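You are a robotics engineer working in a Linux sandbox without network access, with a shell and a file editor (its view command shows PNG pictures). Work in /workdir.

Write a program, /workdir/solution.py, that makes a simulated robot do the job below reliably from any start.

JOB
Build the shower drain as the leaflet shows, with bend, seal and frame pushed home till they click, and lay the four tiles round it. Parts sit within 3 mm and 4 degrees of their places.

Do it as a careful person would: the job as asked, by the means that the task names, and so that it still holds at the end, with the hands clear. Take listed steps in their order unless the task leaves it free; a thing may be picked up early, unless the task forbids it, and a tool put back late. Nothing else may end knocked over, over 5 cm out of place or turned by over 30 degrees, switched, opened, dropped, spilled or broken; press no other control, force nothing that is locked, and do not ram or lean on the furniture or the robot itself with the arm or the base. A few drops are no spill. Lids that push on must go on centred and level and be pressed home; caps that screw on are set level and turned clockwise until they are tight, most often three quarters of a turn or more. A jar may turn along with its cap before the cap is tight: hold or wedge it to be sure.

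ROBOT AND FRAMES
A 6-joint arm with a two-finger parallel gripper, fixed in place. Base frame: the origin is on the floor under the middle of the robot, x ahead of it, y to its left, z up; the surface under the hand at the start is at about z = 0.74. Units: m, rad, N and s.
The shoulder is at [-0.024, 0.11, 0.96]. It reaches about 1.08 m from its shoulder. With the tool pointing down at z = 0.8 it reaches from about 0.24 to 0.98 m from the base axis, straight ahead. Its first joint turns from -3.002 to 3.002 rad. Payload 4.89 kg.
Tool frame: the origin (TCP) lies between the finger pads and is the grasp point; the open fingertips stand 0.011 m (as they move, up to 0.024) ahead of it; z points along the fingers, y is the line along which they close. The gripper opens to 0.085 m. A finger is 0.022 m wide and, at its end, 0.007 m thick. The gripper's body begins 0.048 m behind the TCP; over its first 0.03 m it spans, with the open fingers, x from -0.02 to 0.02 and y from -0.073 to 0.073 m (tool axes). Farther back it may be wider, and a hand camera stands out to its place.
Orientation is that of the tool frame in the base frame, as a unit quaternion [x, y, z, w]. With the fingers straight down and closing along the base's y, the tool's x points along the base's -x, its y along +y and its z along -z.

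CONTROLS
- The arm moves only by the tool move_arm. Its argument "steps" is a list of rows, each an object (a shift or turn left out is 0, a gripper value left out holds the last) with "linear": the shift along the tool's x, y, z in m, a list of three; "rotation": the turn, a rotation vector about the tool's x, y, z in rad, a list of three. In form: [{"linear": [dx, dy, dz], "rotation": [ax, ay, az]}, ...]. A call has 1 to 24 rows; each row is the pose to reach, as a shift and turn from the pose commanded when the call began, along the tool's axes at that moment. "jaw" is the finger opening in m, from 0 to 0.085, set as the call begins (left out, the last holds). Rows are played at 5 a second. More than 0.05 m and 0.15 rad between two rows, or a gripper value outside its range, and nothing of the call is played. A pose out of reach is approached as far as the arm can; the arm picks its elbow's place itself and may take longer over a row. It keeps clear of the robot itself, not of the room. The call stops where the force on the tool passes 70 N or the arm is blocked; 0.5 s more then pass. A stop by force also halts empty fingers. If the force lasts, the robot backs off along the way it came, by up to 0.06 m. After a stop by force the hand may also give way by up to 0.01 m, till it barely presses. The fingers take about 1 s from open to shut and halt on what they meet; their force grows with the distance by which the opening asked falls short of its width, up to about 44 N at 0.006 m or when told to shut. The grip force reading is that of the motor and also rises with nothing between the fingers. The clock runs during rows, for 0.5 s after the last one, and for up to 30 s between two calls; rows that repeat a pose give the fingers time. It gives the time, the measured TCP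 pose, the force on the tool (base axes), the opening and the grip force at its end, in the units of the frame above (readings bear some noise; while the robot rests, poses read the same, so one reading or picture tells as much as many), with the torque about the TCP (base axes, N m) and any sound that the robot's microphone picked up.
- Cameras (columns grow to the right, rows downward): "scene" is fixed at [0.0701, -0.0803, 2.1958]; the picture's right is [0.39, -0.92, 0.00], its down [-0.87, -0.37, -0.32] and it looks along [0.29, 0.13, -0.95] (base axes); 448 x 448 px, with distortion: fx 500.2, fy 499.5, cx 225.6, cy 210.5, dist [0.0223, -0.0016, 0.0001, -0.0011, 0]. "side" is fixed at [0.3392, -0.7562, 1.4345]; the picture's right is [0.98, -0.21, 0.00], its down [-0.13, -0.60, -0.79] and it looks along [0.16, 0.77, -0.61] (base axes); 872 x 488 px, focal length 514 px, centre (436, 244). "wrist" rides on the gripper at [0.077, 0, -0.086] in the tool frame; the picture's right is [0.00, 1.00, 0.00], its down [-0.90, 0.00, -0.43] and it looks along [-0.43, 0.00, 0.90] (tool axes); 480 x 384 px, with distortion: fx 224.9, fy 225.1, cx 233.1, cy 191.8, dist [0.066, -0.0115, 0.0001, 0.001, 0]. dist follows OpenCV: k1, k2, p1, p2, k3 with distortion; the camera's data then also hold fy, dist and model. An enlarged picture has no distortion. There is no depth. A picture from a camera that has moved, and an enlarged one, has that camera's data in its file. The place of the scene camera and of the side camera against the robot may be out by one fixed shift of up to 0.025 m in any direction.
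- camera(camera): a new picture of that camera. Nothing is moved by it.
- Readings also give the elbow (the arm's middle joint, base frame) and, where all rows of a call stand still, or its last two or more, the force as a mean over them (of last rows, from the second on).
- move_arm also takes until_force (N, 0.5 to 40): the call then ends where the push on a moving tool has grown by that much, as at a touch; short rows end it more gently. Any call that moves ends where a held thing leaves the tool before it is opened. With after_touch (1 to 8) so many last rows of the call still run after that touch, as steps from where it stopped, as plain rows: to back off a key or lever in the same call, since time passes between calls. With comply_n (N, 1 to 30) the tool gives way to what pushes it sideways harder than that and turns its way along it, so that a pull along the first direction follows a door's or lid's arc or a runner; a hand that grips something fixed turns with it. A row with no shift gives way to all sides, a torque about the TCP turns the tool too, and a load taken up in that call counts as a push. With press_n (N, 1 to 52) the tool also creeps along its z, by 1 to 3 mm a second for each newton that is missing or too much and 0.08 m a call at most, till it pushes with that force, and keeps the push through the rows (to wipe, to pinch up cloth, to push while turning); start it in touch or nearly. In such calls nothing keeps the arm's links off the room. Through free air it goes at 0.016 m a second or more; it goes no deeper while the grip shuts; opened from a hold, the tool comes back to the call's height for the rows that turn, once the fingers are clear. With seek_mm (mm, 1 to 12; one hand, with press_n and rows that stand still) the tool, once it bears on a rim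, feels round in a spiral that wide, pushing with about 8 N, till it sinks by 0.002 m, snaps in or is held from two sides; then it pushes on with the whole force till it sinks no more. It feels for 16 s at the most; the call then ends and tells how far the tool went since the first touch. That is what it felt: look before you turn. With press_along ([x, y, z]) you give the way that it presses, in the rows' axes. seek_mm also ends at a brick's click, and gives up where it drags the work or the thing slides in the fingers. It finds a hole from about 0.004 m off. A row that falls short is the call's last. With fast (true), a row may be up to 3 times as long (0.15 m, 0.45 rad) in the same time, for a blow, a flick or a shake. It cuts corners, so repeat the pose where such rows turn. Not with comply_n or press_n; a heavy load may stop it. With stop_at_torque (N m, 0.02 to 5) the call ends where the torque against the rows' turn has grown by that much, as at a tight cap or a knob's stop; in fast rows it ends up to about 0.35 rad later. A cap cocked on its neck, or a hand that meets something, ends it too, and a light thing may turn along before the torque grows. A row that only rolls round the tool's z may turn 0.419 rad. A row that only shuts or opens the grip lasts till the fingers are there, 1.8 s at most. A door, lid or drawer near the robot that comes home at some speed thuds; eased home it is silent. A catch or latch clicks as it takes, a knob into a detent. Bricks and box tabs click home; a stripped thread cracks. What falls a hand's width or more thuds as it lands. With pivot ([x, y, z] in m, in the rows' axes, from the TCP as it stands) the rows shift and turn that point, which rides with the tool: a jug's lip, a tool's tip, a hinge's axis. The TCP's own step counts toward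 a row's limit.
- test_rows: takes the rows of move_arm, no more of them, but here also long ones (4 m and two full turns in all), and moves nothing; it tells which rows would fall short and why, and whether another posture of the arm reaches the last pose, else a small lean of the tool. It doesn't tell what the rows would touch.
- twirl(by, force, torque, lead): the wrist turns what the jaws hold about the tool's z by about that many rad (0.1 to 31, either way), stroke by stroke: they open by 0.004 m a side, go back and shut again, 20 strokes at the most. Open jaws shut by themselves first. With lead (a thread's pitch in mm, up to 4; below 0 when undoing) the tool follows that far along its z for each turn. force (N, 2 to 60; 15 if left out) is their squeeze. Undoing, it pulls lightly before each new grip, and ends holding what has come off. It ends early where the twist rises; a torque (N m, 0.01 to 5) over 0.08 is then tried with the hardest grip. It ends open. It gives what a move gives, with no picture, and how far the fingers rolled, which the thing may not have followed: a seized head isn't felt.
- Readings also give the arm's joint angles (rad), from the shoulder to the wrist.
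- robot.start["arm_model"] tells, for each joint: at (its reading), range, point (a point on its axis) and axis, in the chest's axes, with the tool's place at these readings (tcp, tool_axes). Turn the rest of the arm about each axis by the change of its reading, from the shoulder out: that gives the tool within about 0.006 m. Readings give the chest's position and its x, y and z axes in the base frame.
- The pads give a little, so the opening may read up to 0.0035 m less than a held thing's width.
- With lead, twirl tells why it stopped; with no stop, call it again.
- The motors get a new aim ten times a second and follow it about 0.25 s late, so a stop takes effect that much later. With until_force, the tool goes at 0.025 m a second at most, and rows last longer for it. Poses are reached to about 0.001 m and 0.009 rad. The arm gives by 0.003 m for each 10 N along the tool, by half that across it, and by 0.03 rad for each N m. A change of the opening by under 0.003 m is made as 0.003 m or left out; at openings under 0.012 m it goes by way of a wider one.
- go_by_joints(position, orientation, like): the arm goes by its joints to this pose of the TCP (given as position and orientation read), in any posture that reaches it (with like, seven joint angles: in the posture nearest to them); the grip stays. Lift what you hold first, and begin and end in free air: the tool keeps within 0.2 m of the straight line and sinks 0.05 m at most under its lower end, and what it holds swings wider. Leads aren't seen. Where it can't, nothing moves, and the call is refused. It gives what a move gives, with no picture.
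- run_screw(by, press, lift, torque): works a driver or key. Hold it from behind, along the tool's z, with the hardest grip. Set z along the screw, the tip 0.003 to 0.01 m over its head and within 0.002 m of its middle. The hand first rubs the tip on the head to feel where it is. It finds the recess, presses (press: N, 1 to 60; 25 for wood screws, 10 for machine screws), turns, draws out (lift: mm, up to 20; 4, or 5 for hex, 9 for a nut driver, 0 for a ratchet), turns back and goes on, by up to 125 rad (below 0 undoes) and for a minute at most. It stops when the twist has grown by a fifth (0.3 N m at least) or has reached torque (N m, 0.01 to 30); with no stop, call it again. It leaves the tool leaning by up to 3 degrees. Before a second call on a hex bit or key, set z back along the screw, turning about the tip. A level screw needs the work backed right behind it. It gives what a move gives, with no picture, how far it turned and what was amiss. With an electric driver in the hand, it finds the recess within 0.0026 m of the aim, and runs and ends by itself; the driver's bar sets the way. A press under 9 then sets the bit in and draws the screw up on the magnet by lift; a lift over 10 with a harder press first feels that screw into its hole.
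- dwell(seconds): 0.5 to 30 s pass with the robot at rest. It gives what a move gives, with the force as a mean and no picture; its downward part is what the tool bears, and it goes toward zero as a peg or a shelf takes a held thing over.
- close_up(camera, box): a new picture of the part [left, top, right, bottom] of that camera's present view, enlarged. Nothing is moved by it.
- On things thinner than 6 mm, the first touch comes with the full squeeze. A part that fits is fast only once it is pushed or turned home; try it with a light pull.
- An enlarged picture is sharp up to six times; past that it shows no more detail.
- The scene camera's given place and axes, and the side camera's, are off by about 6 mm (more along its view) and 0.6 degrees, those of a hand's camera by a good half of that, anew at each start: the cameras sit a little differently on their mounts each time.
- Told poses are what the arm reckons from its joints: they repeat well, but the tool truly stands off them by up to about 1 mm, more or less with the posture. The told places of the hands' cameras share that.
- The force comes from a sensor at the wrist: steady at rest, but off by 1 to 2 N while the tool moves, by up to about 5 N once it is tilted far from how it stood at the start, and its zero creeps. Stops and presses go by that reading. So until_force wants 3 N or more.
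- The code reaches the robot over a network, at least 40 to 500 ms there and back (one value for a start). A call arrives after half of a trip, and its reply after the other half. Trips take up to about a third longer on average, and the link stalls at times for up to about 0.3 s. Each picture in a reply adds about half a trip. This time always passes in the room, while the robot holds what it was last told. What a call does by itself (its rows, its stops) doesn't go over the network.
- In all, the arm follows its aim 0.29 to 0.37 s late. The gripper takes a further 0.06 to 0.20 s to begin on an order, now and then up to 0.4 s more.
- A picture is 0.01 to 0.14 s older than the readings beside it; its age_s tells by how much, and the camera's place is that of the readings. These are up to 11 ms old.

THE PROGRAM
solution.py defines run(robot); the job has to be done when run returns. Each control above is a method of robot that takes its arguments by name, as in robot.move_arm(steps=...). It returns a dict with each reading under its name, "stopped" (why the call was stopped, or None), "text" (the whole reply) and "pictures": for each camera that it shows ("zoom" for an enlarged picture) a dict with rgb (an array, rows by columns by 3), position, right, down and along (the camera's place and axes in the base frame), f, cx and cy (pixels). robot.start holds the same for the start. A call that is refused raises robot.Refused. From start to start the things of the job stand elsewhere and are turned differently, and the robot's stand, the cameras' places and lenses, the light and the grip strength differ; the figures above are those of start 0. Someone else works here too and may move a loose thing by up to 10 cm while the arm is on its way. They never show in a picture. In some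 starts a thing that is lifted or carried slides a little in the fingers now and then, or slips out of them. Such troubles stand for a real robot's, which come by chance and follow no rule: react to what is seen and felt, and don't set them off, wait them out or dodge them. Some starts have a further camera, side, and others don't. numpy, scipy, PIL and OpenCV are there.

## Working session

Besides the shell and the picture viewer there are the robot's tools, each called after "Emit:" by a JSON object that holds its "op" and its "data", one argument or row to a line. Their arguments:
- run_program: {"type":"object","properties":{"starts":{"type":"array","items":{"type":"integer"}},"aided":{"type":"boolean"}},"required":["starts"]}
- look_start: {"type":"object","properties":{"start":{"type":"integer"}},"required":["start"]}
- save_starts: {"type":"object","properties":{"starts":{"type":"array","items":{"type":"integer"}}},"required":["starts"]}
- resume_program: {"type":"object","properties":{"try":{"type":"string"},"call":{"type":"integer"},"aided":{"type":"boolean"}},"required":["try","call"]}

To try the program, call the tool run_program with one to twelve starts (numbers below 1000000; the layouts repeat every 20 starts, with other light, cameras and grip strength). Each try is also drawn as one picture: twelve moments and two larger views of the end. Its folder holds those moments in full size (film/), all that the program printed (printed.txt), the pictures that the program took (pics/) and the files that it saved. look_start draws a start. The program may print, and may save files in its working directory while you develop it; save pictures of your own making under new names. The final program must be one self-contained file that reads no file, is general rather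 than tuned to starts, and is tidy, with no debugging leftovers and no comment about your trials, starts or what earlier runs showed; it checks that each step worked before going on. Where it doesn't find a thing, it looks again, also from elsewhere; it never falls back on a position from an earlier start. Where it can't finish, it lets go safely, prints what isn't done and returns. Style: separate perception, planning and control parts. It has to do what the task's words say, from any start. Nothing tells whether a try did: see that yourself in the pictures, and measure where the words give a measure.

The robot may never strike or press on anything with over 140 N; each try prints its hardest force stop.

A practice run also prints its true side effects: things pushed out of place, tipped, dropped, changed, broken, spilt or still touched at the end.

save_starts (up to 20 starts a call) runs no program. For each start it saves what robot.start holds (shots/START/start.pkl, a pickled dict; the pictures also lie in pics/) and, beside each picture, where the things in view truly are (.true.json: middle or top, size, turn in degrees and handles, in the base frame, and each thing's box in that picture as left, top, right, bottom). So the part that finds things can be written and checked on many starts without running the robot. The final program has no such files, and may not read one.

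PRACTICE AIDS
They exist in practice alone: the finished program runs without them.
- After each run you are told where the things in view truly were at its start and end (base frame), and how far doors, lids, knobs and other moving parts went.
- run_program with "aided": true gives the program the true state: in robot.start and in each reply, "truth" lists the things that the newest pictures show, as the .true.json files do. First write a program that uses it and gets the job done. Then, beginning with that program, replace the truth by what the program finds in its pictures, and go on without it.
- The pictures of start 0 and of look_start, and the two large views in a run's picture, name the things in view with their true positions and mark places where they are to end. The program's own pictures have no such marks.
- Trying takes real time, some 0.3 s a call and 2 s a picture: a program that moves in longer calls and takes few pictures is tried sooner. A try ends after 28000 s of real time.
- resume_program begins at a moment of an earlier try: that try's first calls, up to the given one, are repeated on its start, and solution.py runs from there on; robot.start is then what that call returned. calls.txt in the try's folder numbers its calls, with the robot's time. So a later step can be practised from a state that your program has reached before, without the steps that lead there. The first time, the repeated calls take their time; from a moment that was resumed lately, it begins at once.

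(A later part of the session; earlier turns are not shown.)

View /workdir/tmp/a.png

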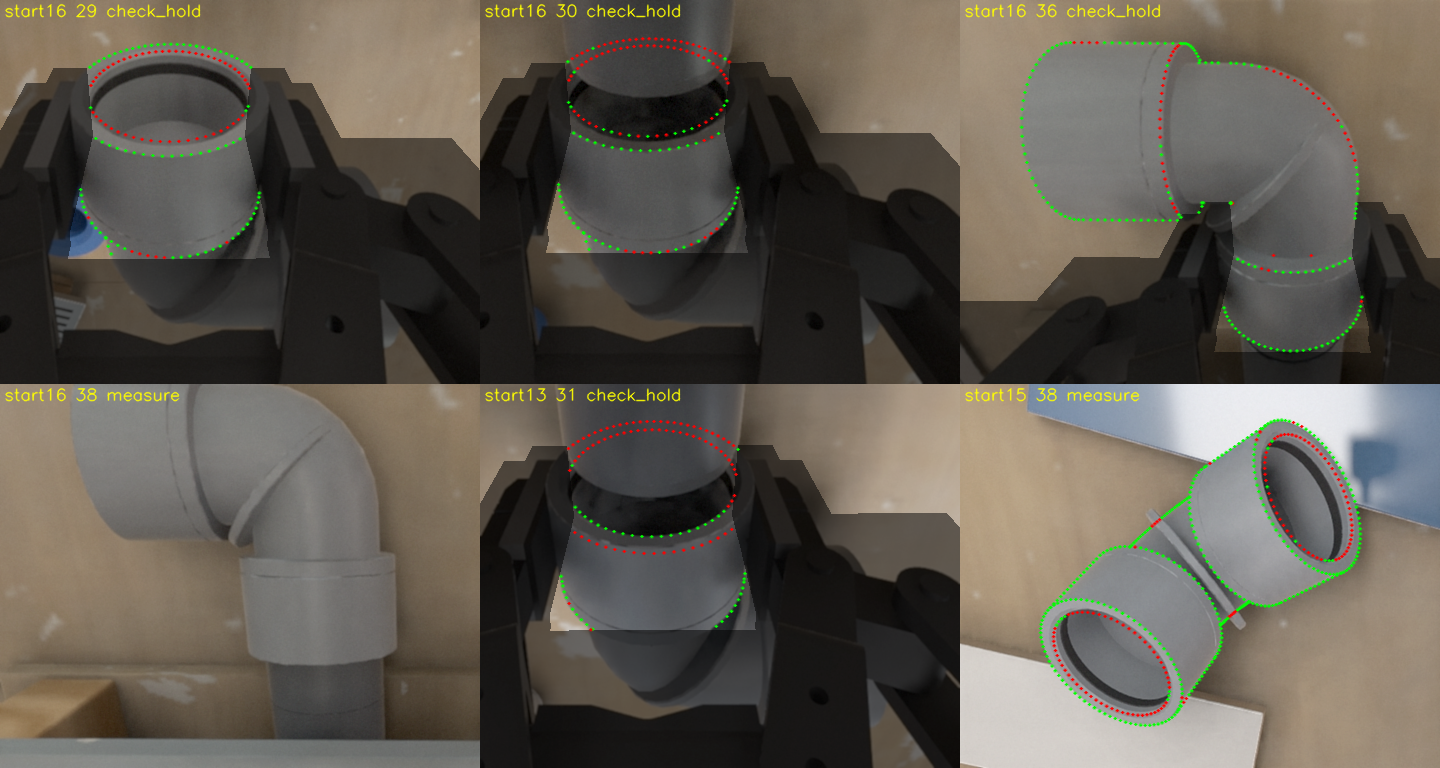

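```bash
cd /workdir && wc -l src/* && cat build.sh && ls runs | tail -30
```

```text
   89 src/00_head.py
  259 src/10_shapes.py
  108 src/15_kit.py
  253 src/20_see.py
  139 src/25_find.py
  408 src/30_plan.py
  124 src/40_arm.py
  458 src/50_job.py
 1838 total
#!/bin/bash
cd /workdir
if [ "$1" = final ]; then cat src/*.py > solution.py; else cat src/*.py tools/tail.py $1 > solution.py; fi
python3 -c "import ast;ast.parse(open('solution.py').read());exec(open('solution.py').read())"
009_start7
009_start8
010_start0
011_start1
011_start2
011_start3
011_start4
011_start5
011_start6
011_start7
011_start8
012_start0
013_start2
013_start5
013_start7
014_start7
015_start0
015_start1
015_start10
015_start3
015_start4
015_start6
015_start8
015_start9
016_start11
016_start12
016_start13
016_start14
016_start15
016_start16
```

```bash
cd /workdir && cat src/00_head.py src/10_shapes.py src/15_kit.py
```

```text
"""Builds the shower drain of the leaflet and lays the four tiles round it.

The file has five parts: geometry (what the kit looks like), perception (where things are in the
hand camera's pictures), planning (where to grip and to go), control (moving the arm) and the
job itself. Lengths are in metres, angles in radians, and poses are 4 x 4 matrices.
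"""
from dataclasses import dataclass, field
from itertools import islice, product

import cv2
import numpy as np
from numpy.linalg import inv, norm
from scipy import ndimage
from scipy.optimize import least_squares
from scipy.spatial import KDTree
from scipy.spatial.transform import Rotation

# ======================================================================================
# Geometry
# ======================================================================================

X, Y, Z = np.eye(3)
ORIGIN = np.zeros(3)
QUARTER = np.pi / 2


def shift(x=0.0, y=0.0, z=0.0):
    pose = np.eye(4)
    pose[:3, 3] = x, y, z
    return pose


def turn(vector):
    pose = np.eye(4)
    pose[:3, :3] = cv2.Rodrigues(np.asarray(vector, float))[0]
    return pose


def spin(angle):
    return turn(Z * angle)


def place(pose, points):
    return np.asarray(points) @ pose[:3, :3].T + pose[:3, 3]


def rotation_vector(pose):
    return Rotation.from_matrix(pose[:3, :3]).as_rotvec()


def turned_about(point, vector):
    """The motion that turns by a rotation vector about a point."""
    return shift(*point) @ turn(vector) @ shift(*-np.asarray(point))


def heading(pose):
    return np.arctan2(pose[1, 0] - pose[0, 1], pose[0, 0] + pose[1, 1])


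def tilt(pose):
    return np.arccos(np.clip(pose[2, 2], -1, 1))


def wrap(angle, period=2 * np.pi):
    return (angle + period / 2) % period - period / 2


def unit(vectors):
    return vectors / np.maximum(norm(vectors, axis=-1, keepdims=True), 1e-12)


def apart(a, b):
    """The level distance between two poses."""
    return norm(a[:2, 3] - b[:2, 3])


def pointing_down(position, yaw, pitch=0.0):
    """A tool pose with the fingers down and the hand camera looking towards yaw; pitch lifts the camera."""
    return shift(*position) @ spin(yaw) @ turn(Y * (np.pi + pitch))


def yaw_of(tool):
    return heading(tool @ turn(-np.pi * Y))


def lean_of(tool):
    return np.pi - tilt(tool)


def ring(radius, height, axis=Z, count=36):
    """Points in metres on a circle that is given in mm."""
    angle = np.linspace(0, 2 * np.pi, count, endpoint=False)[:, None]
    first = np.roll(axis, 1)
    spokes = np.cos(angle) * first + np.sin(angle) * np.cross(axis, first)
    return (radius * spokes + height * axis) / 1000


class Shape:
    """A rigid thing as the edges that it shows and the solids that hide them, given in mm.

    Edges within its outline count by crease_weight. Those of a drawn shape are dark lines.
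    """

    def __init__(self, spacing, crease_weight=0.3, drawn=False):
        self.spacing, self.crease_weight, self.drawn = spacing, crease_weight, drawn
        self.points = np.zeros((0, 3))
        self.tangents = np.zeros((0, 3))
        self.skin = np.zeros((0, 3))  # where its colour is read
        self.hull = np.zeros((0, 3))  # points all over its surface
        self.solids = []  # functions that tell which points lie inside
        self.flanks = []  # round walls, whose outline depends on the viewpoint

    def along(self, start, end):
        start, end = np.array(start, float), np.array(end, float)
        count = max(2, round(norm(end - start) / self.spacing))
        return (start + (np.arange(count)[:, None] + 0.5) / count * (end - start)) / 1000

    def add_edge(self, points, tangents):
        self.points = np.vstack([self.points, points])
        self.tangents = np.vstack([self.tangents, unit(np.broadcast_to(tangents, points.shape))])

    def line(self, start, end):
        self.add_edge(self.along(start, end), np.subtract(end, start))

    def rectangle(self, x0, x1, y0, y1, z):
        corners = [(x0, y0, z), (x1, y0, z), (x1, y1, z), (x0, y1, z)]
        for k in range(4):
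            self.line(corners[k - 1], corners[k])

    def circles(self, *rims, axis=Z):
        for radius, height in rims:
            points = ring(radius, height, axis, round(2 * np.pi * radius / self.spacing))
            self.add_edge(points, np.cross(axis, points))

    def box(self, xs, ys, zs, bore=0.0):
        low, high = np.sort([xs, ys, zs]).T / 1000

        def inside(points):
            return ((points > low) & (points < high)).all(-1) & (norm(points[..., :2], axis=-1) >= bore / 1000)
        self.solids.append(inside)
        ticks = [np.linspace(a, b, 2 + int((b - a) / 0.007)) for a, b in zip(low, high)]
        grid = np.stack(np.meshgrid(*ticks), -1).reshape(-1, 3)
        outer = ((grid == low) | (grid == high)).any(1) & (norm(grid[:, :2], axis=1) >= bore / 1000)
        self.hull = np.vstack([self.hull, grid[outer]])

    def lathe(self, *profile, axis=Z):
        """A turned solid; its profile of (radius, height) runs upward on the outside."""
        profile = np.array(profile, float)
        origin = np.array([0, profile[:, 1].min() - 1])
        corners = np.round((profile - origin) * 10).astype(np.int32)
        section = cv2.fillPoly(np.zeros(corners.max(0)[::-1] + 10, np.uint8), [corners], 1)
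        section = cv2.erode(section, np.ones((3, 3))).T > 0

        def inside(points):
            height = points @ axis
            radius = np.sqrt(np.maximum((points * points).sum(-1) - height * height, 0))
            return section[np.minimum(10000 * radius, len(section) - 1).astype(int),
                           np.clip(10000 * height - 10 * origin[1], 0, section.shape[1] - 1).astype(int)]
        self.solids.append(inside)
        for start, end in zip(profile, np.roll(profile, -1, axis=0)):
            for radius, height in np.linspace(start, end, 1 + int(norm(end - start) / 8), endpoint=False):
                self.hull = np.vstack([self.hull, ring(radius, height, axis, 4 * (2 + int(radius / 5)))])
            if start[0] == end[0] and end[1] > start[1] + 5:
                self.flanks.append((start[0] / 1000, self.along(start[1] * axis, end[1] * axis), axis))

    def hose(self, radius, spine):
        balls = spine[::4] / 1000
        self.flanks.append((radius / 1000, spine / 1000, unit(np.gradient(spine, axis=0))))
        self.solids.append(lambda points: (norm(points[..., None, :] - balls, axis=-1) < 0.00099 * radius).any(-1))
        self.hull = np.vstack([self.hull] + [centre + ring(radius, 0, axis, 16) for centre in balls for axis in (X, Y, Z)])

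    def contains(self, points):
        return np.any([np.zeros(points.shape[:-1], bool)] + [inside(points) for inside in self.solids], axis=0)

    def meets(self, points, ways):
        """Which of the rays from the points (own axes) run into the thing."""
        return self.contains(points + 0.0006 * np.arange(1, 46)[:, None, None] ** 1.35 * unit(ways)).any(0)

    def hides(self, points, eye):
        return self.meets(points, eye - points)

    def edges_seen_from(self, eye):
        """The points, tangents and weights of all edges and outlines in sight of an eye (own axes)."""
        points, tangents = [self.points], [self.tangents]
        for radius, spine, axis in self.flanks:
            across = np.cross(axis, np.cross(eye - spine, axis))
            cosine = radius / np.maximum(norm(across, axis=1, keepdims=True), radius)
            sideways = cosine[:, 0] < 0.7
            for side in (-1, 1):
                aside = side * np.sqrt(1 - cosine ** 2) * np.cross(axis, unit(across))
                points.append((spine + radius * (cosine * unit(across) + aside))[sideways])
                tangents.append(np.broadcast_to(axis, spine.shape)[sideways])
        points, tangents = np.vstack(points), np.vstack(tangents)
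        seen = ~self.hides(points, eye)
        points, tangents = points[seen], tangents[seen]
        return points, tangents, np.where(self.meets(points, points - eye), self.crease_weight, 1.0)


def board_shape():
    """The floor piece: origin in the middle of its top, x along the outlet; edges are its tile marks."""
    shape = Shape(5, 1.0, drawn=True)
    for k in range(4):
        shape.line(*place(spin(k * QUARTER), [(104.3, -101, 0), (104.3, 101, 0)]))
        shape.line(*place(spin(k * QUARTER), [(52.1, -47, 0), (52.1, 47, 0)]))
    shape.box((-120, 120), (-120, 120), (-12, 0), bore=44)
    shape.box((-120, 120), (-140, 140), (-82, -74))
    for side in (-1, 1):
        shape.box((-118, 118), (side * 85, side * 115), (-74, -12))
    shape.lathe((0, -70), (37, -70), (45, -12), (45, 0), (42, 0), (40.4, -2), (40.4, -12), (33.2, -12),
                (33.2, -66), (0, -66))
    shape.flanks.clear()
    shape.skin = ring(88, 0)
    return shape


def outlet_shape():
    """The outlet pipe, along x."""
    shape = Shape(2)
    shape.lathe((16, 122), (20, 122), (20, 158), (19, 160), (16, 160), axis=X)
    shape.circles((19, 160), axis=X)
    shape.skin = shape.along((135, 0, 20.1), (155, 0, 20.1))
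    return shape


def bend_shape():
    """Origin where the pipe axes meet; the socket along -x goes on the outlet, the other is along y."""
    shape = Shape(2)
    for axis in (-X, Y):
        shape.lathe((0, 20), (20, 20), (20, 27), (25, 29.5), (25, 60), (20.5, 60), (20.5, 29), (0, 29), axis=axis)
        shape.circles((25, 29.5), (25, 60), (20.5, 60), axis=axis)
        shape.skin = np.vstack([shape.skin, ring(25.3, 45, axis)])
    arc = np.linspace(0, QUARTER, 29)[:, None]
    shape.hose(20, 18 * ((np.sin(arc) - 1) * X + (1 - np.cos(arc)) * Y))
    return shape


def seal_shape():
    shape = Shape(3, 0.1)
    profile = [(32.6, 0), (38.4, 0), (39.9, 1.5), (39.9, 12), (34, 12), (32.5, 10.5)]
    shape.lathe(*profile)
    shape.circles(*profile)
    shape.skin = np.vstack([ring(36.5, 12), ring(35.5, 0)])
    return shape


def frame_shape():
    shape = Shape(3, 0.6)
    shape.lathe((28.2, 0.8), (30, 0), (32, 2), (32, 30), (42.8, 30), (42.8, 32.3), (29.4, 32.3), (27.9, 30.8))
    shape.box((-50, 50), (-50, 50), (30, 32.2), bore=40)
    for side in (-1, 1):
        shape.box((side * 47.5, side * 50), (-50, 50), (30, 40))
        shape.box((-50, 50), (side * 47.5, side * 50), (30, 40))
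    shape.rectangle(-49.9, 49.9, -49.9, 49.9, 40)
    shape.rectangle(-50, 50, -50, 50, 30)
    shape.circles((42.8, 32.3), (27.9, 30.8), (28.2, 0.8), (32, 2), (32.1, 29.9))
    shape.skin = np.vstack([ring(36, 32.3), ring(29.5, 0), ring(32.1, 18)])
    return shape


def cup_shape():
    shape = Shape(2)
    shape.lathe((0, 0), (22.5, 0), (25, 2.5), (25, 41.7), (27.4, 42), (27.4, 45), (22, 45), (22, 4), (5, 4),
                (5, 65), (0, 65))
    shape.circles((27.4, 45), (27.4, 42), (22, 45), (25, 2.5), (22.5, 0))
    shape.skin = np.vstack([ring(24.7, 45), ring(25.2, 20), ring(15, 0)])
    return shape


def dip_tube_shape():
    shape = Shape(2)
    shape.lathe((14.5, 0), (16.4, 0), (17, 0.6), (17, 35), (27.3, 35), (27.3, 42), (18.4, 42), (14.5, 38))
    shape.circles((27.3, 42), (27.3, 35), (14.4, 38), (17, 0.6), (14.5, 0.3))
    shape.skin = np.vstack([ring(22, 42), ring(17.1, 14), ring(23, 35)])
    return shape


def sieve_shape():
    shape = Shape(2)
    shape.lathe((7, 0), (27, 0), (27, 3), (9.3, 3), (9.3, 12), (5.7, 12), (5.7, 1.5))
    shape.circles((27, 3), (27, 0), (9.3, 12), (5.7, 12), (5.7, 1.5))
    shape.skin = np.vstack([ring(18, 3), ring(18, 0)])
    return shape


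def grate_shape():
    """The two finger windows lie side by side along x."""
    shape = Shape(4, 0.6)
    shape.box((-6, 6), (-16, 16), (0, 5))
    shape.rectangle(-46.8, 46.8, -46.8, 46.8, 5)
    for side in (-1, 1):
        shape.box((-47, 47), (side * 16, side * 47), (0, 5))
        shape.box((side * 26, side * 47), (-16, 16), (0, 5))
        shape.rectangle(side * 6, side * 26, -16, 16, 5)
        shape.rectangle(side * 34, side * 38, -16, 16, 5)
        for x in range(-36, 37, 9):
            shape.line((x - 2, side * 23, 5), (x - 2, side * 39, 5))
            shape.line((x + 2, side * 23, 5), (x + 2, side * 39, 5))
    shape.skin = shape.along((-40, 19, 5), (40, 19, 5))
    return shape


def tile_shape(inset=0.0):
    """The long side lies along x; the colour of the face ends by inset short of the sides."""
    shape = Shape(3)
    shape.box((-76.3, 76.3), (-24.8, 24.8), (0, 10 - 4 * inset))
    shape.box((inset - 76.3, 76.3 - inset), (inset - 24.8, 24.8 - inset), (5, 10))
    shape.rectangle(-76.3, 76.3, -24.8, 24.8, 0)
    shape.rectangle(inset - 76.3, 76.3 - inset, inset - 24.8, 24.8 - inset, 10)
    shape.spacing = 2  # the short ends need more points, as they alone tell the place along x
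    for end in (inset - 76.3, 76.3 - inset):
        shape.line((end, -23, 10), (end, 23, 10))
    shape.skin = np.vstack([shape.along((-68, 0, height), (68, 0, height)) for height in (0, 10)])
    return shape


def fingertip_lead(opening):
    """How far the fingertips stand ahead of the TCP; the finger links swing on an arc."""
    return np.sqrt(0.0572 ** 2 - (opening / 2 - 0.006) ** 2) - 0.033


def finger_boxes(opening):
    """Both fingers with their links as boxes (low corner, high corner) in the tool's axes."""
    half, tip = opening / 2, fingertip_lead(opening)
    one_side = np.array([[[-0.011, half, tip - 0.008], [0.011, half + 0.0075, tip]],
                         [[-0.011, half, tip - 0.036], [0.011, half + 0.013, tip - 0.008]],
                         [[-0.015, half, tip - 0.056], [0.015, half + 0.034, tip - 0.036]],
                         [[-0.020, half, -0.06], [0.020, min(half + 0.055, 0.075), tip - 0.056]],
                         [[-0.020, 0.0, -0.06], [0.020, half, -0.047]]])
    return np.vstack([one_side, np.sort(one_side * [1, -1, 1], axis=1)])


def hand_boxes(opening):
    """The whole hand: fingers, knuckles, body, plug and camera."""
    return np.vstack([finger_boxes(opening), [[[-0.022, -0.075, -0.105], [0.022, 0.075, -0.06]],
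                                              [[-0.042, -0.05, -0.33], [0.042, 0.05, -0.095]],
                                              [[-0.057, -0.02, -0.13], [-0.03, 0.02, -0.084]],
                                              [[0.04, -0.02, -0.13], [0.1, 0.02, -0.078]]]])


def corners_of(boxes):
    return np.vstack([boxes[:, ends, [0, 1, 2]] for ends in product((0, 1), repeat=3)])


def lowest_of(boxes, tool):
    """The height of the lowest corner of boxes that ride with the tool."""
    return tool[2, 3] + (boxes * tool[2, :3]).min(1).sum(1).min()


@dataclass(eq=False)
class Pinch:
    """A place on a part where the fingers can hold it."""
    pose: np.ndarray  # in the part's axes; the fingers close along its y
    width: float  # what the opening reads when the part is held
    depth: float  # how far the fingertips reach past it
    fits: bool  # whether the part can go to its seat when held there from straight above

    @property
    def opening(self):
        return self.width + (0.012 if self.fits else 0.016)


def pinches(centre, width, depth, turns=(0.0,), rolls=(0.0,), fits=False):
    """Pinches (in mm), spun about the part's axis by the turns and about their own x by the rolls."""
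    return [Pinch(spin(angle) @ shift(*np.divide(centre, 1000)) @ turn(roll * X), width / 1000, depth / 1000, fits)
            for angle, roll in product(turns, rolls)]


ANY = (-np.inf, np.inf)


@dataclass(eq=False)
class Kind:
    name: str
    shape: Shape
    period: float  # the spin after which it looks the same; 0 if it is round
    pinches: list
    tint: tuple = ANY  # the range of its blueness, against that of the floor piece
    back_tint: tuple = None  # the same for its underside, if that differs
    shade: tuple = ANY  # the range of its brightness, against that of the picture
    stands_on: tuple = (0.0,)  # the heights over the bench at which it may be laid out
    reversible: bool = False  # whether it is the same when turned over
    snaps: bool = False

    @property
    def middle(self):
        return (self.shape.hull.min(0) + self.shape.hull.max(0)) / 2

    @property
    def radius(self):
        return norm(self.shape.hull - self.middle, axis=1).max()

    def resting(self, level, attitude=np.eye(4)):
        """The pose in which it lies, in this attitude, on a surface at this level."""
        return shift(z=level - place(attitude, self.shape.hull)[:, 2].min()) @ attitude

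    def spins(self):
        """The spins about its own axis that leave it as it is."""
        return np.arange(0, 2 * np.pi - 1e-6, self.period or np.pi / 12)

    def attitudes(self, step):
        """The ways in which it may lie after a fall, with leans that are a step apart."""
        return [turn(lean * Y) @ spin(angle)
                for lean in np.arange(0, 0.01 + (QUARTER if self.reversible else np.pi), step)
                for angle in np.linspace(0, self.period, max(1, 2 * round(1.5 * self.period * np.sin(lean))),
                                         endpoint=False)]


ROUND = np.arange(24) * np.pi / 12
HALF_ROUND = ROUND[:12]
TILE_PINCHES = [pinch for x in (0, -15, 15, -35, 35, -55, 55) for pinch in pinches((x, 0, 7), 50, 5.7, fits=abs(x) < 20)]
BISCUIT = (-0.6, -0.24)

BEND = Kind('bend', bend_shape(), 2 * np.pi,
            pinches((-44, 0, 0), 50, 14, fits=True) + pinches((-44, 0, 0), 50, 12, (0, -QUARTER), HALF_ROUND[::2]),
            tint=(-0.25, 0.25), shade=(0.3, 1.7), reversible=True, snaps=True)
SEAL = Kind('seal', seal_shape(), 0, pinches((0, 35.3, 9), 9, 6.5, ROUND, fits=True),
            shade=(0, 0.62), snaps=True)
FRAME = Kind('frame', frame_shape(), QUARTER,
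             pinches((0, 38, 28), 23.6, 8, ROUND[::6], fits=True) + pinches((0, 0, 12), 64, 6, HALF_ROUND),
             tint=(-0.35, 0.35), shade=(0, 1.2), snaps=True)
CUP = Kind('trap cup', cup_shape(), 0,
           pinches((0, 0, 58), 10, 11.5, HALF_ROUND, fits=True) + pinches((0, 0, 22), 52, 8, HALF_ROUND),
           tint=(-0.42, 0.25), shade=(0.7, np.inf))
DIP_TUBE = Kind('dip tube', dip_tube_shape(), 0,
                pinches((0, 0, 38.5), 54.5, 10, HALF_ROUND, fits=True) + pinches((0, 0, 14), 34, 8, HALF_ROUND),
                tint=(0.3, np.inf))
SIEVE = Kind('sieve', sieve_shape(), 0,
             pinches((0, 0, 9), 18.6, 5, HALF_ROUND, fits=True) + pinches((0, 0, 1.5), 54, 8, HALF_ROUND),
             tint=(-np.inf, -0.8))
GRATE = Kind('grate', grate_shape(), np.pi, pinches((0, 0, 3), 12, 3.8, [QUARTER], fits=True),
             stands_on=(0.018, 0.0), reversible=True)
BLUE_TILE = Kind('blue tile', tile_shape(0.25), np.pi, TILE_PINCHES, (0.1, np.inf), BISCUIT, (0.3, np.inf))
WHITE_TILE = Kind('white tile', tile_shape(), np.pi, TILE_PINCHES, (-0.24, 0.1), BISCUIT, (0.7, np.inf))
TILE = Kind('tile', tile_shape(), np.pi, TILE_PINCHES, (-0.3, np.inf), BISCUIT, (0.4, np.inf))
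TILES = (BLUE_TILE, WHITE_TILE)

BOARD, OUTLET = board_shape(), outlet_shape()
BENCH_LEVEL = 0.74
BOARD_HEIGHT = 0.082
OUTLET_PLACE = shift(z=-0.046)
TILE_PLACE = shift(0.078, -0.0265) @ spin(QUARTER)

# The leaflet's steps in their order, each with the part's place in the floor piece's axes.
LEAFLET = [(BEND, shift(0.1945) @ OUTLET_PLACE),
           (SEAL, shift(z=-0.012)),
           (FRAME, shift(z=-0.030)),
           (CUP, shift(z=-0.062)),
           (DIP_TUBE, shift(z=-0.051)),
           (SIEVE, shift(z=-0.009)),
           (GRATE, shift(z=0.005)),
           (BLUE_TILE, spin(QUARTER) @ TILE_PLACE),
           (BLUE_TILE, spin(-QUARTER) @ TILE_PLACE),
           (WHITE_TILE, TILE_PLACE),
           (WHITE_TILE, spin(np.pi) @ TILE_PLACE)]
```

```bash
cd /workdir && cat src/20_see.py src/25_find.py
```

```text
# ======================================================================================
# Perception
# ======================================================================================

class View:
    """A picture with its camera. The mount error is shared by all views of the hand camera."""

    def __init__(self, picture, mount_error, tool=None, opening=0.0):
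        self.rgb = np.asarray(picture['rgb'], np.float32)
        self.size = np.array(self.rgb.shape[1::-1])
        self.focal = np.array([picture['f'], picture.get('fy', picture['f'])])
        self.centre = np.array([picture['cx'], picture['cy']]) - 0.5
        self.dist = np.array(picture.get('dist', np.zeros(5)), float)
        axes = np.column_stack([picture['right'], picture['down'], picture['along']])
        self.told = shift(*picture['position']) @ turn(Rotation.from_matrix(axes).as_rotvec())
        self.mount_error = mount_error
        self.tool = tool
        self.brightness = np.median(self.rgb[:self.size[1] * 3 // 5:4, ::4])
        self.blocked = np.zeros(self.rgb.shape[:2], np.uint8)
        if tool is not None:
            self.block_fingers(opening)

    @property
    def pose(self):
        return self.told @ shift(*self.mount_error[:3]) @ turn(self.mount_error[3:])

    @property
    def eye(self):
        return self.pose[:3, 3]

    def block_fingers(self, opening):
        margin = 0.001 if self.mount_error.any() else 0.005
        for box in finger_boxes(opening) + [[-margin], [margin]]:
            pixels = self.project(place(self.tool, corners_of(box[None])))
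            cv2.fillConvexPoly(self.blocked, cv2.convexHull(pixels.round().astype(np.int32)), 1)

    def project(self, points):
        pose = self.pose
        local = (points - pose[:3, 3]) @ pose[:3, :3]
        x, y = np.moveaxis(local[..., :2] / np.maximum(local[..., 2:], 0.01), -1, 0)
        k1, k2, p1, p2, k3 = self.dist
        square = np.minimum(x * x + y * y, 3)
        gain = 1 + square * (k1 + square * (k2 + square * k3))
        bent = np.stack([x * gain + 2 * p1 * x * y + p2 * (square + 2 * x * x),
                         y * gain + 2 * p2 * x * y + p1 * (square + 2 * y * y)], -1)
        return self.centre + self.focal * bent

    def shows(self, pixels):
        within = ((pixels > 3) & (pixels < self.size - 4)).all(-1)
        index = np.clip(pixels, 0, self.size - 1).astype(int)
        return within & (self.blocked[index[..., 1], index[..., 0]] == 0)

    def sample(self, pixels):
        pixels = np.clip(pixels, -1, self.size).astype(np.float32)
        return cv2.remap(self.rgb, pixels, None, cv2.INTER_LINEAR, borderMode=cv2.BORDER_REPLICATE)

    def scale_at(self, point):
        """Pixels per metre."""
        return self.focal[0] / norm(point - self.eye)

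    def from_above(self, xs, ys, height):
        """The picture laid on a level plane (indexed by x, then y), and where it is valid."""
        pixels = self.project(np.stack(np.meshgrid(xs, ys, [height], indexing='ij'), -1)[:, :, 0])
        return self.sample(pixels), self.shows(pixels)

    def sees(self, points, screens):
        """Which points lie in the picture and behind none of the screens (each a shape and its pose)."""
        seen = self.shows(self.project(points))
        for shape, pose in screens:
            seen &= ~shape.hides(place(inv(pose), points), place(inv(pose), self.eye))
        return seen

    def colours(self, shape, pose, screens=()):
        """The colours of a thing's skin, as far as it is in sight."""
        skin = place(pose, shape.skin)
        pixels = self.project(skin[self.sees(skin, [(shape, pose), *screens])])
        return self.sample(pixels[None])[0] if len(pixels) else np.zeros((0, 3))


def blueness(colours):
    return np.log((colours[..., 2] + 4) / (colours[..., 0] + 4))


class EdgeMatch:
    """A shape's edge points in one view, each with the picture's edges found across it."""

    FAR = 30.0

    def __init__(self, view, shape, pose, reach, screens=()):
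        self.view = view
        points, tangents, weights = shape.edges_seen_from(place(inv(pose), view.eye))
        seen = view.sees(place(pose, points), screens)
        self.in_sight = seen.mean() if len(seen) else 0.0
        self.points, self.weights = points[seen], weights[seen]
        self.pixels = view.project(place(pose, self.points))
        self.ways = unit(view.project(place(pose, self.points + 1e-4 * tangents[seen])) - self.pixels)
        self.normals = self.ways[:, ::-1] * [-1, 1]
        self.scale = view.scale_at(pose[:3, 3])
        self.reach = max(2.5, reach * self.scale)
        self.found = self.scan(shape.drawn) if seen.any() else np.zeros((0, 1))

    def scan(self, drawn):
        """The offsets in pixels of the strongest steps (or dark lines) along each normal."""
        offsets = np.arange(-self.reach - 3, self.reach + 3.1, 0.5)
        spots = self.pixels[:, None] + offsets[:, None] * self.normals[:, None]
        profile = sum(self.view.sample(spots + k * self.ways[:, None]) for k in (-1.5, -0.5, 0.5, 1.5)) / 4
        if drawn:
            strength = 4 * ndimage.gaussian_filter1d(profile.mean(2), 2, axis=1, order=2, truncate=6)
        else:
            strength = 2 * norm(ndimage.gaussian_filter1d(profile, 1.5, axis=1, order=1), axis=2) / np.sqrt(3)
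        contrast = strength / (ndimage.gaussian_filter1d(profile.mean(2), 4, axis=1) + 25)
        before, here, after = strength[:, :-2], strength[:, 1:-1], strength[:, 2:]
        peak = (here > before) & (here >= after) & (np.abs(offsets[1:-1]) <= self.reach)
        merit = contrast[:, 1:-1] * peak
        peak &= (merit > (0.012 if drawn else 0.022)) & (merit > 0.2 * merit.max(1, keepdims=True))
        exact = offsets[1:-1] + 0.25 * (before - after) / np.minimum(before - 2 * here + after, -1e-6)
        best = np.argsort(-merit, axis=1)[:, :4]
        return np.take_along_axis(np.where(peak, exact, 1e3), best, axis=1)

    def misses(self, pose):
        """How far, in pixels, each edge point lies from the nearest edge in the picture."""
        moved = ((self.view.project(place(pose, self.points)) - self.pixels) * self.normals).sum(1)
        gaps = moved[:, None] - self.found
        return np.clip(gaps[np.arange(len(gaps)), np.abs(gaps).argmin(1)], -self.FAR, self.FAR)

    def agrees(self, pose):
        return np.abs(self.misses(pose)) < max(0.9, 0.0005 * self.scale)


def support_of(matches, pose):
    """The share of the edges in sight that the pictures bear out."""
    total = sum(match.weights.sum() for match in matches)
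    return sum(match.weights @ match.agrees(pose) for match in matches) / max(total, 1e-9)


@dataclass
class Sighting:
    pose: np.ndarray
    support: float
    in_sight: float  # the share of the edges that lie in the picture and clear of the fingers


def solve(matches, pose_of, spread, values):
    """The values, held to zero by their spread, whose pose lays the most edges on the pictures'."""
    gains = 0.5 * np.sqrt(np.concatenate([match.weights for match in matches]))

    def residuals(scaled, softness):
        pose = pose_of(scaled * spread)
        gaps = np.concatenate([match.misses(pose) for match in matches])
        return np.concatenate([gains * gaps / np.hypot(gaps, softness), scaled])
    for share in (0.7, 0.3):
        values = least_squares(residuals, values / spread, args=[share * matches[0].reach], max_nfev=12).x * spread
    return values


LYING = np.array([0.01, 0.01, 0.0002, 1e-4, 1e-4, 0.1])
HELD_FAST = np.array([0.001, 0.0006, 0.0001, 0.015, 0.002, 0.015])
SLID = np.array([0.004, 0.0006, 0.004, 0.03, 0.1, 0.02])
LOOSE = np.array([0.005, 0.005, 0.005, 0.1, 0.1, 0.1])


def fit(views, shape, pose, spread=LYING, reach=0.004, screens=(), axes=np.eye(3)):
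    """Moves a pose till the shape's edges lie on those in the pictures.

    The spread tells how far it may be off, as shifts along and turns about the axes.
    """
    middle = place(pose, shape.points.mean(0))

    def moved(change):
        return shift(*axes @ change[:3]) @ turned_about(middle, axes @ change[3:]) @ pose

    change = np.zeros(6)
    for span in (reach, reach / 2, 0.0008):
        matches = [EdgeMatch(view, shape, moved(change), span, screens) for view in views]
        if sum(len(match.points) for match in matches) < 12:
            return Sighting(pose, 0.0, 0.0)
        change = solve(matches, moved, spread, change)
    return Sighting(moved(change), support_of(matches, moved(change)), np.mean([match.in_sight for match in matches]))


def calibrate(views, shape, pose):
    """Finds the hand camera's mount error (set in place) and the pose of a level, marked thing."""
    mount_error = views[0].mount_error
    spread = np.array([0.02, 0.02, 0.02, 0.05, 0.005, 0.005, 0.005, 0.01, 0.01, 0.01])

    def adopt(values):
        mount_error[:] = values[4:]
        return shift(*values[:3]) @ pose @ spin(values[3])

    values = np.r_[np.zeros(4), mount_error]
    for span in (0.014, 0.005, 0.002, 0.001):
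        matches = [EdgeMatch(view, shape, adopt(values), span) for view in views]
        values = solve(matches, adopt, spread, values)
    found = adopt(values)
    return Sighting(found, min(support_of([match], found) for match in matches), 1.0)


class EdgeMap:
    """How strongly a picture, laid on a level plane, shows an edge of each direction."""

    DIRECTIONS = 12
    CELL = 48

    def __init__(self, view, middle, radius, height, step):
        self.view, self.height, self.step = view, height, step
        self.xs, self.ys = (np.arange(m - radius, m + radius, step) for m in middle[:2])
        fine = int(np.clip(np.ceil(step * view.scale_at(np.r_[middle[:2], height]) - 0.2), 1, 4))
        within = (np.arange(fine) - (fine - 1) / 2) * step / fine
        picture, valid = view.from_above((self.xs[:, None] + within).ravel(),
                                         (self.ys[:, None] + within).ravel(), height)
        picture = np.log(cv2.resize(picture, (len(self.ys), len(self.xs)), interpolation=cv2.INTER_AREA) + 20)
        self.valid = ndimage.binary_erosion(valid[::fine, ::fine])
        dx, dy = (cv2.Sobel(picture, cv2.CV_32F, *order) / 8 for order in ((0, 1), (1, 0)))
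        angles = np.arange(self.DIRECTIONS) * np.pi / self.DIRECTIONS
        across = np.array([norm(dy * np.float32(np.cos(a)) - dx * np.float32(np.sin(a)), axis=2) for a in angles])
        excess = np.maximum(across - 1.5 * np.roll(across, self.DIRECTIONS // 2, axis=0) - 0.015, 0)
        strength = np.where(self.valid, 255 * excess / (excess + 0.06), 40).astype(np.uint8)
        self.strength = strength // 2 + ndimage.maximum_filter(strength, (1, 3, 3)) // 2

    def search(self, shape, rest, period, count):
        """The best scores and poses of a shape that lies as in the pose rest, shifted and spun anyhow."""
        points, tangents, weights = shape.edges_seen_from(place(inv(rest), rest[:3, 3] + [0.02, 0.01, 3]))
        thin = np.searchsorted(np.cumsum(weights), (np.arange(120) + 0.5) / 120 * weights.sum())
        rest = shift(*-place(rest, points).mean(0)[:2]) @ rest
        points, tangents = place(rest, points[thin]), tangents[thin] @ rest[:3, :3].T
        rise = points[:, 2:] - self.height
        extent = norm(points[:, :2], axis=1).max()
        yaws = np.linspace(0, period, max(1, round(period * extent / (2.2 * self.step))), endpoint=False)
        pad = int((extent + 3 * np.abs(rise).max()) / self.step) + 2
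        padded = np.pad(self.strength, ((0, 0), (pad, pad + self.CELL), (pad, pad + self.CELL)))
        windows = np.lib.stride_tricks.sliding_window_view(padded, (self.CELL, self.CELL), axis=(1, 2))
        outlines = [place(spin(yaw), points)[:, :2] for yaw in yaws]
        angles = np.arctan2(tangents[:, 1], tangents[:, 0]) + yaws[:, None]
        layers = np.round(angles * self.DIRECTIONS / np.pi).astype(int) % self.DIRECTIONS
        score, best_yaw = np.zeros((2, len(self.xs) + self.CELL, len(self.ys) + self.CELL))
        eye = self.view.eye
        for i in range(0, len(self.xs), self.CELL):
            for j in range(0, len(self.ys), self.CELL):
                cell = np.s_[i:i + self.CELL, j:j + self.CELL]
                if not self.valid[cell].any():
                    continue
                slant = ([self.xs[cell[0]].mean(), self.ys[cell[1]].mean()] - eye[:2]) / (eye[2] - self.height)
                sums = []
                for outline, layer in zip(outlines, layers):
                    at = np.round((outline + rise * np.clip(slant, -2, 2)) / self.step).astype(int) + pad
                    sums.append(windows[layer, at[:, 0] + i, at[:, 1] + j].sum(0, dtype=np.uint16))
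                score[cell], best_yaw[cell] = np.max(sums, 0), yaws[np.argmax(sums, 0)]
        score = score[:len(self.xs), :len(self.ys)] * self.valid / (255 * len(points))
        peaks = np.argwhere((score == ndimage.maximum_filter(score, int(0.03 / self.step))) & (score > 0.2))
        peaks = sorted(map(tuple, peaks), key=lambda at: -score[at])[:count]
        return [(score[i, j], shift(self.xs[i], self.ys[j]) @ spin(best_yaw[i, j]) @ rest) for i, j in peaks]


def looks_like(view, kind, pose, board_tint, screens=()):
    """Whether a good share of the spots where a part's skin would be have its colour."""
    colours = view.colours(kind.shape, pose, screens)
    if len(colours) < 4:
        return False
    low, high = kind.back_tint if kind.back_tint and place(inv(pose), view.eye)[2] < 0 else kind.tint
    dazzled = np.percentile(colours.max(1), 25) > 245 and low < 0 < high
    return (kind.shade[0] < np.median(colours) / view.brightness < kind.shade[1]
            and (dazzled or low < np.percentile(blueness(colours), 75) - board_tint < high))


def propose(view, kind, rests, middle, radius, board_tint, count):
    """Rough poses of a kind of part round a point, lying in one of the rests; the likeliest come first."""
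    step = np.clip(radius / 80, 0.001, 0.0025)
    maps, scored = {}, []
    for rest in rests:
        height = round(place(rest, kind.shape.points)[:, 2].mean(), 2)
        if height not in maps:
            maps[height] = EdgeMap(view, middle, radius + kind.radius, height, step)
        period = kind.period if abs(rest[2, 2]) > 0.999 else 2 * np.pi
        scored += maps[height].search(kind.shape, rest, period, count)
    scored.sort(key=lambda entry: -entry[0])
    return [pose for _, pose in scored if looks_like(view, kind, pose, board_tint)]


def survey(views, kind, level, board_tint, count):
    """The clearest sightings, in overviews, of parts of a kind that stand upright on the bench."""
    rests = [kind.resting(level + height) for height in kind.stands_on]
    sightings = []
    for view in views:
        for guess in propose(view, kind, rests, view.eye, 0.42, board_tint, count + 3):
            found = fit([view], kind.shape, guess, LYING, 0.005)
            if found.support > 0.72 and found.in_sight > 0.6 and looks_like(view, kind, found.pose, board_tint):
                sightings.append(found)
    distinct = []
    for found in sorted(sightings, key=lambda found: -found.support * min(1.0, found.in_sight + 0.15)):
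        if all(apart(found.pose, other.pose) > 0.045 for other in distinct):
            distinct.append(found)
    return distinct[:count]


def colour_of_tile(views, pose, board_tint):
    """The kind of a tile, by the bluest that it looks in the nearest views; glare pales it in the others."""
    nearest = sorted(views, key=lambda view: apart(view.pose, pose))[:3]
    tints = blueness(np.vstack([view.colours(TILE.shape, pose) for view in nearest])) - board_tint
    return BLUE_TILE if len(tints) and np.percentile(tints, 85) > 0.05 else WHITE_TILE


def find_in_hand(view, kind, hold):
    """The sighting of a held part; it counts as having slid, above all inward, only if that fits clearly better."""
    tool = view.tool
    fast = fit([view], kind.shape, tool @ inv(hold), HELD_FAST, 0.002, axes=tool[:3, :3])
    best = fast
    for pitch, aside, down in product((0, 0.14, -0.14), (0, 0.005, -0.005), (0, 0.004, 0.008, 0.012, 0.016)):
        if best.support > 0.85:
            break
        guess = tool @ shift(aside, 0, down) @ turned_about(0.015 * Z, pitch * Y) @ inv(hold)
        found = fit([view], kind.shape, guess, SLID, 0.003, axes=tool[:3, :3])
        inward = (place(fast.pose, kind.middle) - place(found.pose, kind.middle)) @ tool[:3, 2]
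        if found.support > max(best.support, fast.support + 0.12 + 40 * max(inward, 0)):
            best = found
    return best


def detect_board(view):
    """The floor piece's pose but for quarter turns, or None."""
    level = BENCH_LEVEL + BOARD_HEIGHT
    outline = Shape(6)
    outline.rectangle(-120, 120, -120, 120, 0)
    outline.circles((45, 0))
    for _, guess in EdgeMap(view, view.eye, 0.5, level, 0.003).search(outline, shift(z=level), QUARTER, 3):
        rough = fit([view], outline, guess, LYING * [1, 1, 50, 1, 1, 1], 0.008)
        found = fit([view], BOARD, rough.pose, LYING * [1, 1, 50, 100, 100, 1], 0.005)
        if found.in_sight > 0.5 and found.support > 0.85 and rough.support > 0.6:
            return shift(*found.pose[:3, 3]) @ spin(heading(found.pose))
    return None


def turn_to_outlet(views, board, board_tint):
    """The floor piece's pose, turned by quarters so that its x runs along the outlet."""
    def evidence(pose):
        total = 0.0
        for view in views:
            pipe = pose @ OUTLET_PLACE
            match = EdgeMatch(view, OUTLET, pipe, 0.001, [(BOARD, pose)])
            colours = view.colours(OUTLET, pipe)
            if place(inv(pose), view.eye)[0] > 0.12 and len(match.points) > 20 and len(colours):
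                total = max(total, support_of([match], pipe) - abs(np.median(blueness(colours)) - board_tint))
        return total
    best = max((board @ spin(k * QUARTER) for k in range(4)), key=evidence)
    return best if evidence(best) > 0.4 else None


def bare_bench(views, xs, ys, level, board_tint):
    """For each point of a grid, how far it is from anything that does not look like bare wood."""
    votes = np.zeros((len(xs), len(ys)))
    for view in views:
        picture, valid = view.from_above(xs, ys, level)
        tint = blueness(picture) - board_tint
        near = np.hypot(xs[:, None] - view.eye[0], ys - view.eye[1]) < 0.4
        wood = (tint < -0.3) & (tint > -1.0) & (picture.mean(2) > 0.5 * view.brightness)
        votes += (valid & near) * np.where(wood, 1, -1)
    step = xs[1] - xs[0]
    spot = np.ones((int(0.018 / step),) * 2, bool)
    return ndimage.distance_transform_edt(ndimage.binary_closing(votes > 0, spot)) * step


class Eye:
    """The hand camera."""

    def __init__(self, robot, arm):
        self.robot, self.arm = robot, arm
        self.mount_error = np.zeros(6)
        self.lens = self.look()
        self.mount = inv(arm.pose) @ self.lens.told

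    def view(self, reply, name):
        self.arm.listen(reply)
        return View(reply['pictures'][name], self.mount_error, self.arm.pose, self.arm.opening)

    def look(self):
        return self.view(self.robot.camera(camera='wrist'), 'wrist')

    def zoom(self, points, margin):
        """An enlarged view that holds the points and a margin round them."""
        self.lens.told = self.arm.pose @ self.mount
        pixels = self.lens.project(points)
        full, extra = self.lens.size, margin * self.lens.scale_at(points.mean(0))
        low, high = np.clip([pixels.min(0) - extra, pixels.max(0) + extra], 0, full)
        size = full * np.clip(((high - low) / full).max(), 0.2, 0.95)
        corner = np.clip((low + high - size) / 2, 0, full - size)
        box = [int(round(value)) for value in (*corner, *(corner + size))]
        return self.view(self.robot.close_up(camera='wrist', box=box), 'zoom')

    def standing_at(self, point, yaw, pitch):
        """The tool pose that brings the camera to a point."""
        return pointing_down(point, yaw, pitch) @ shift(*-self.mount[:3, 3])
```

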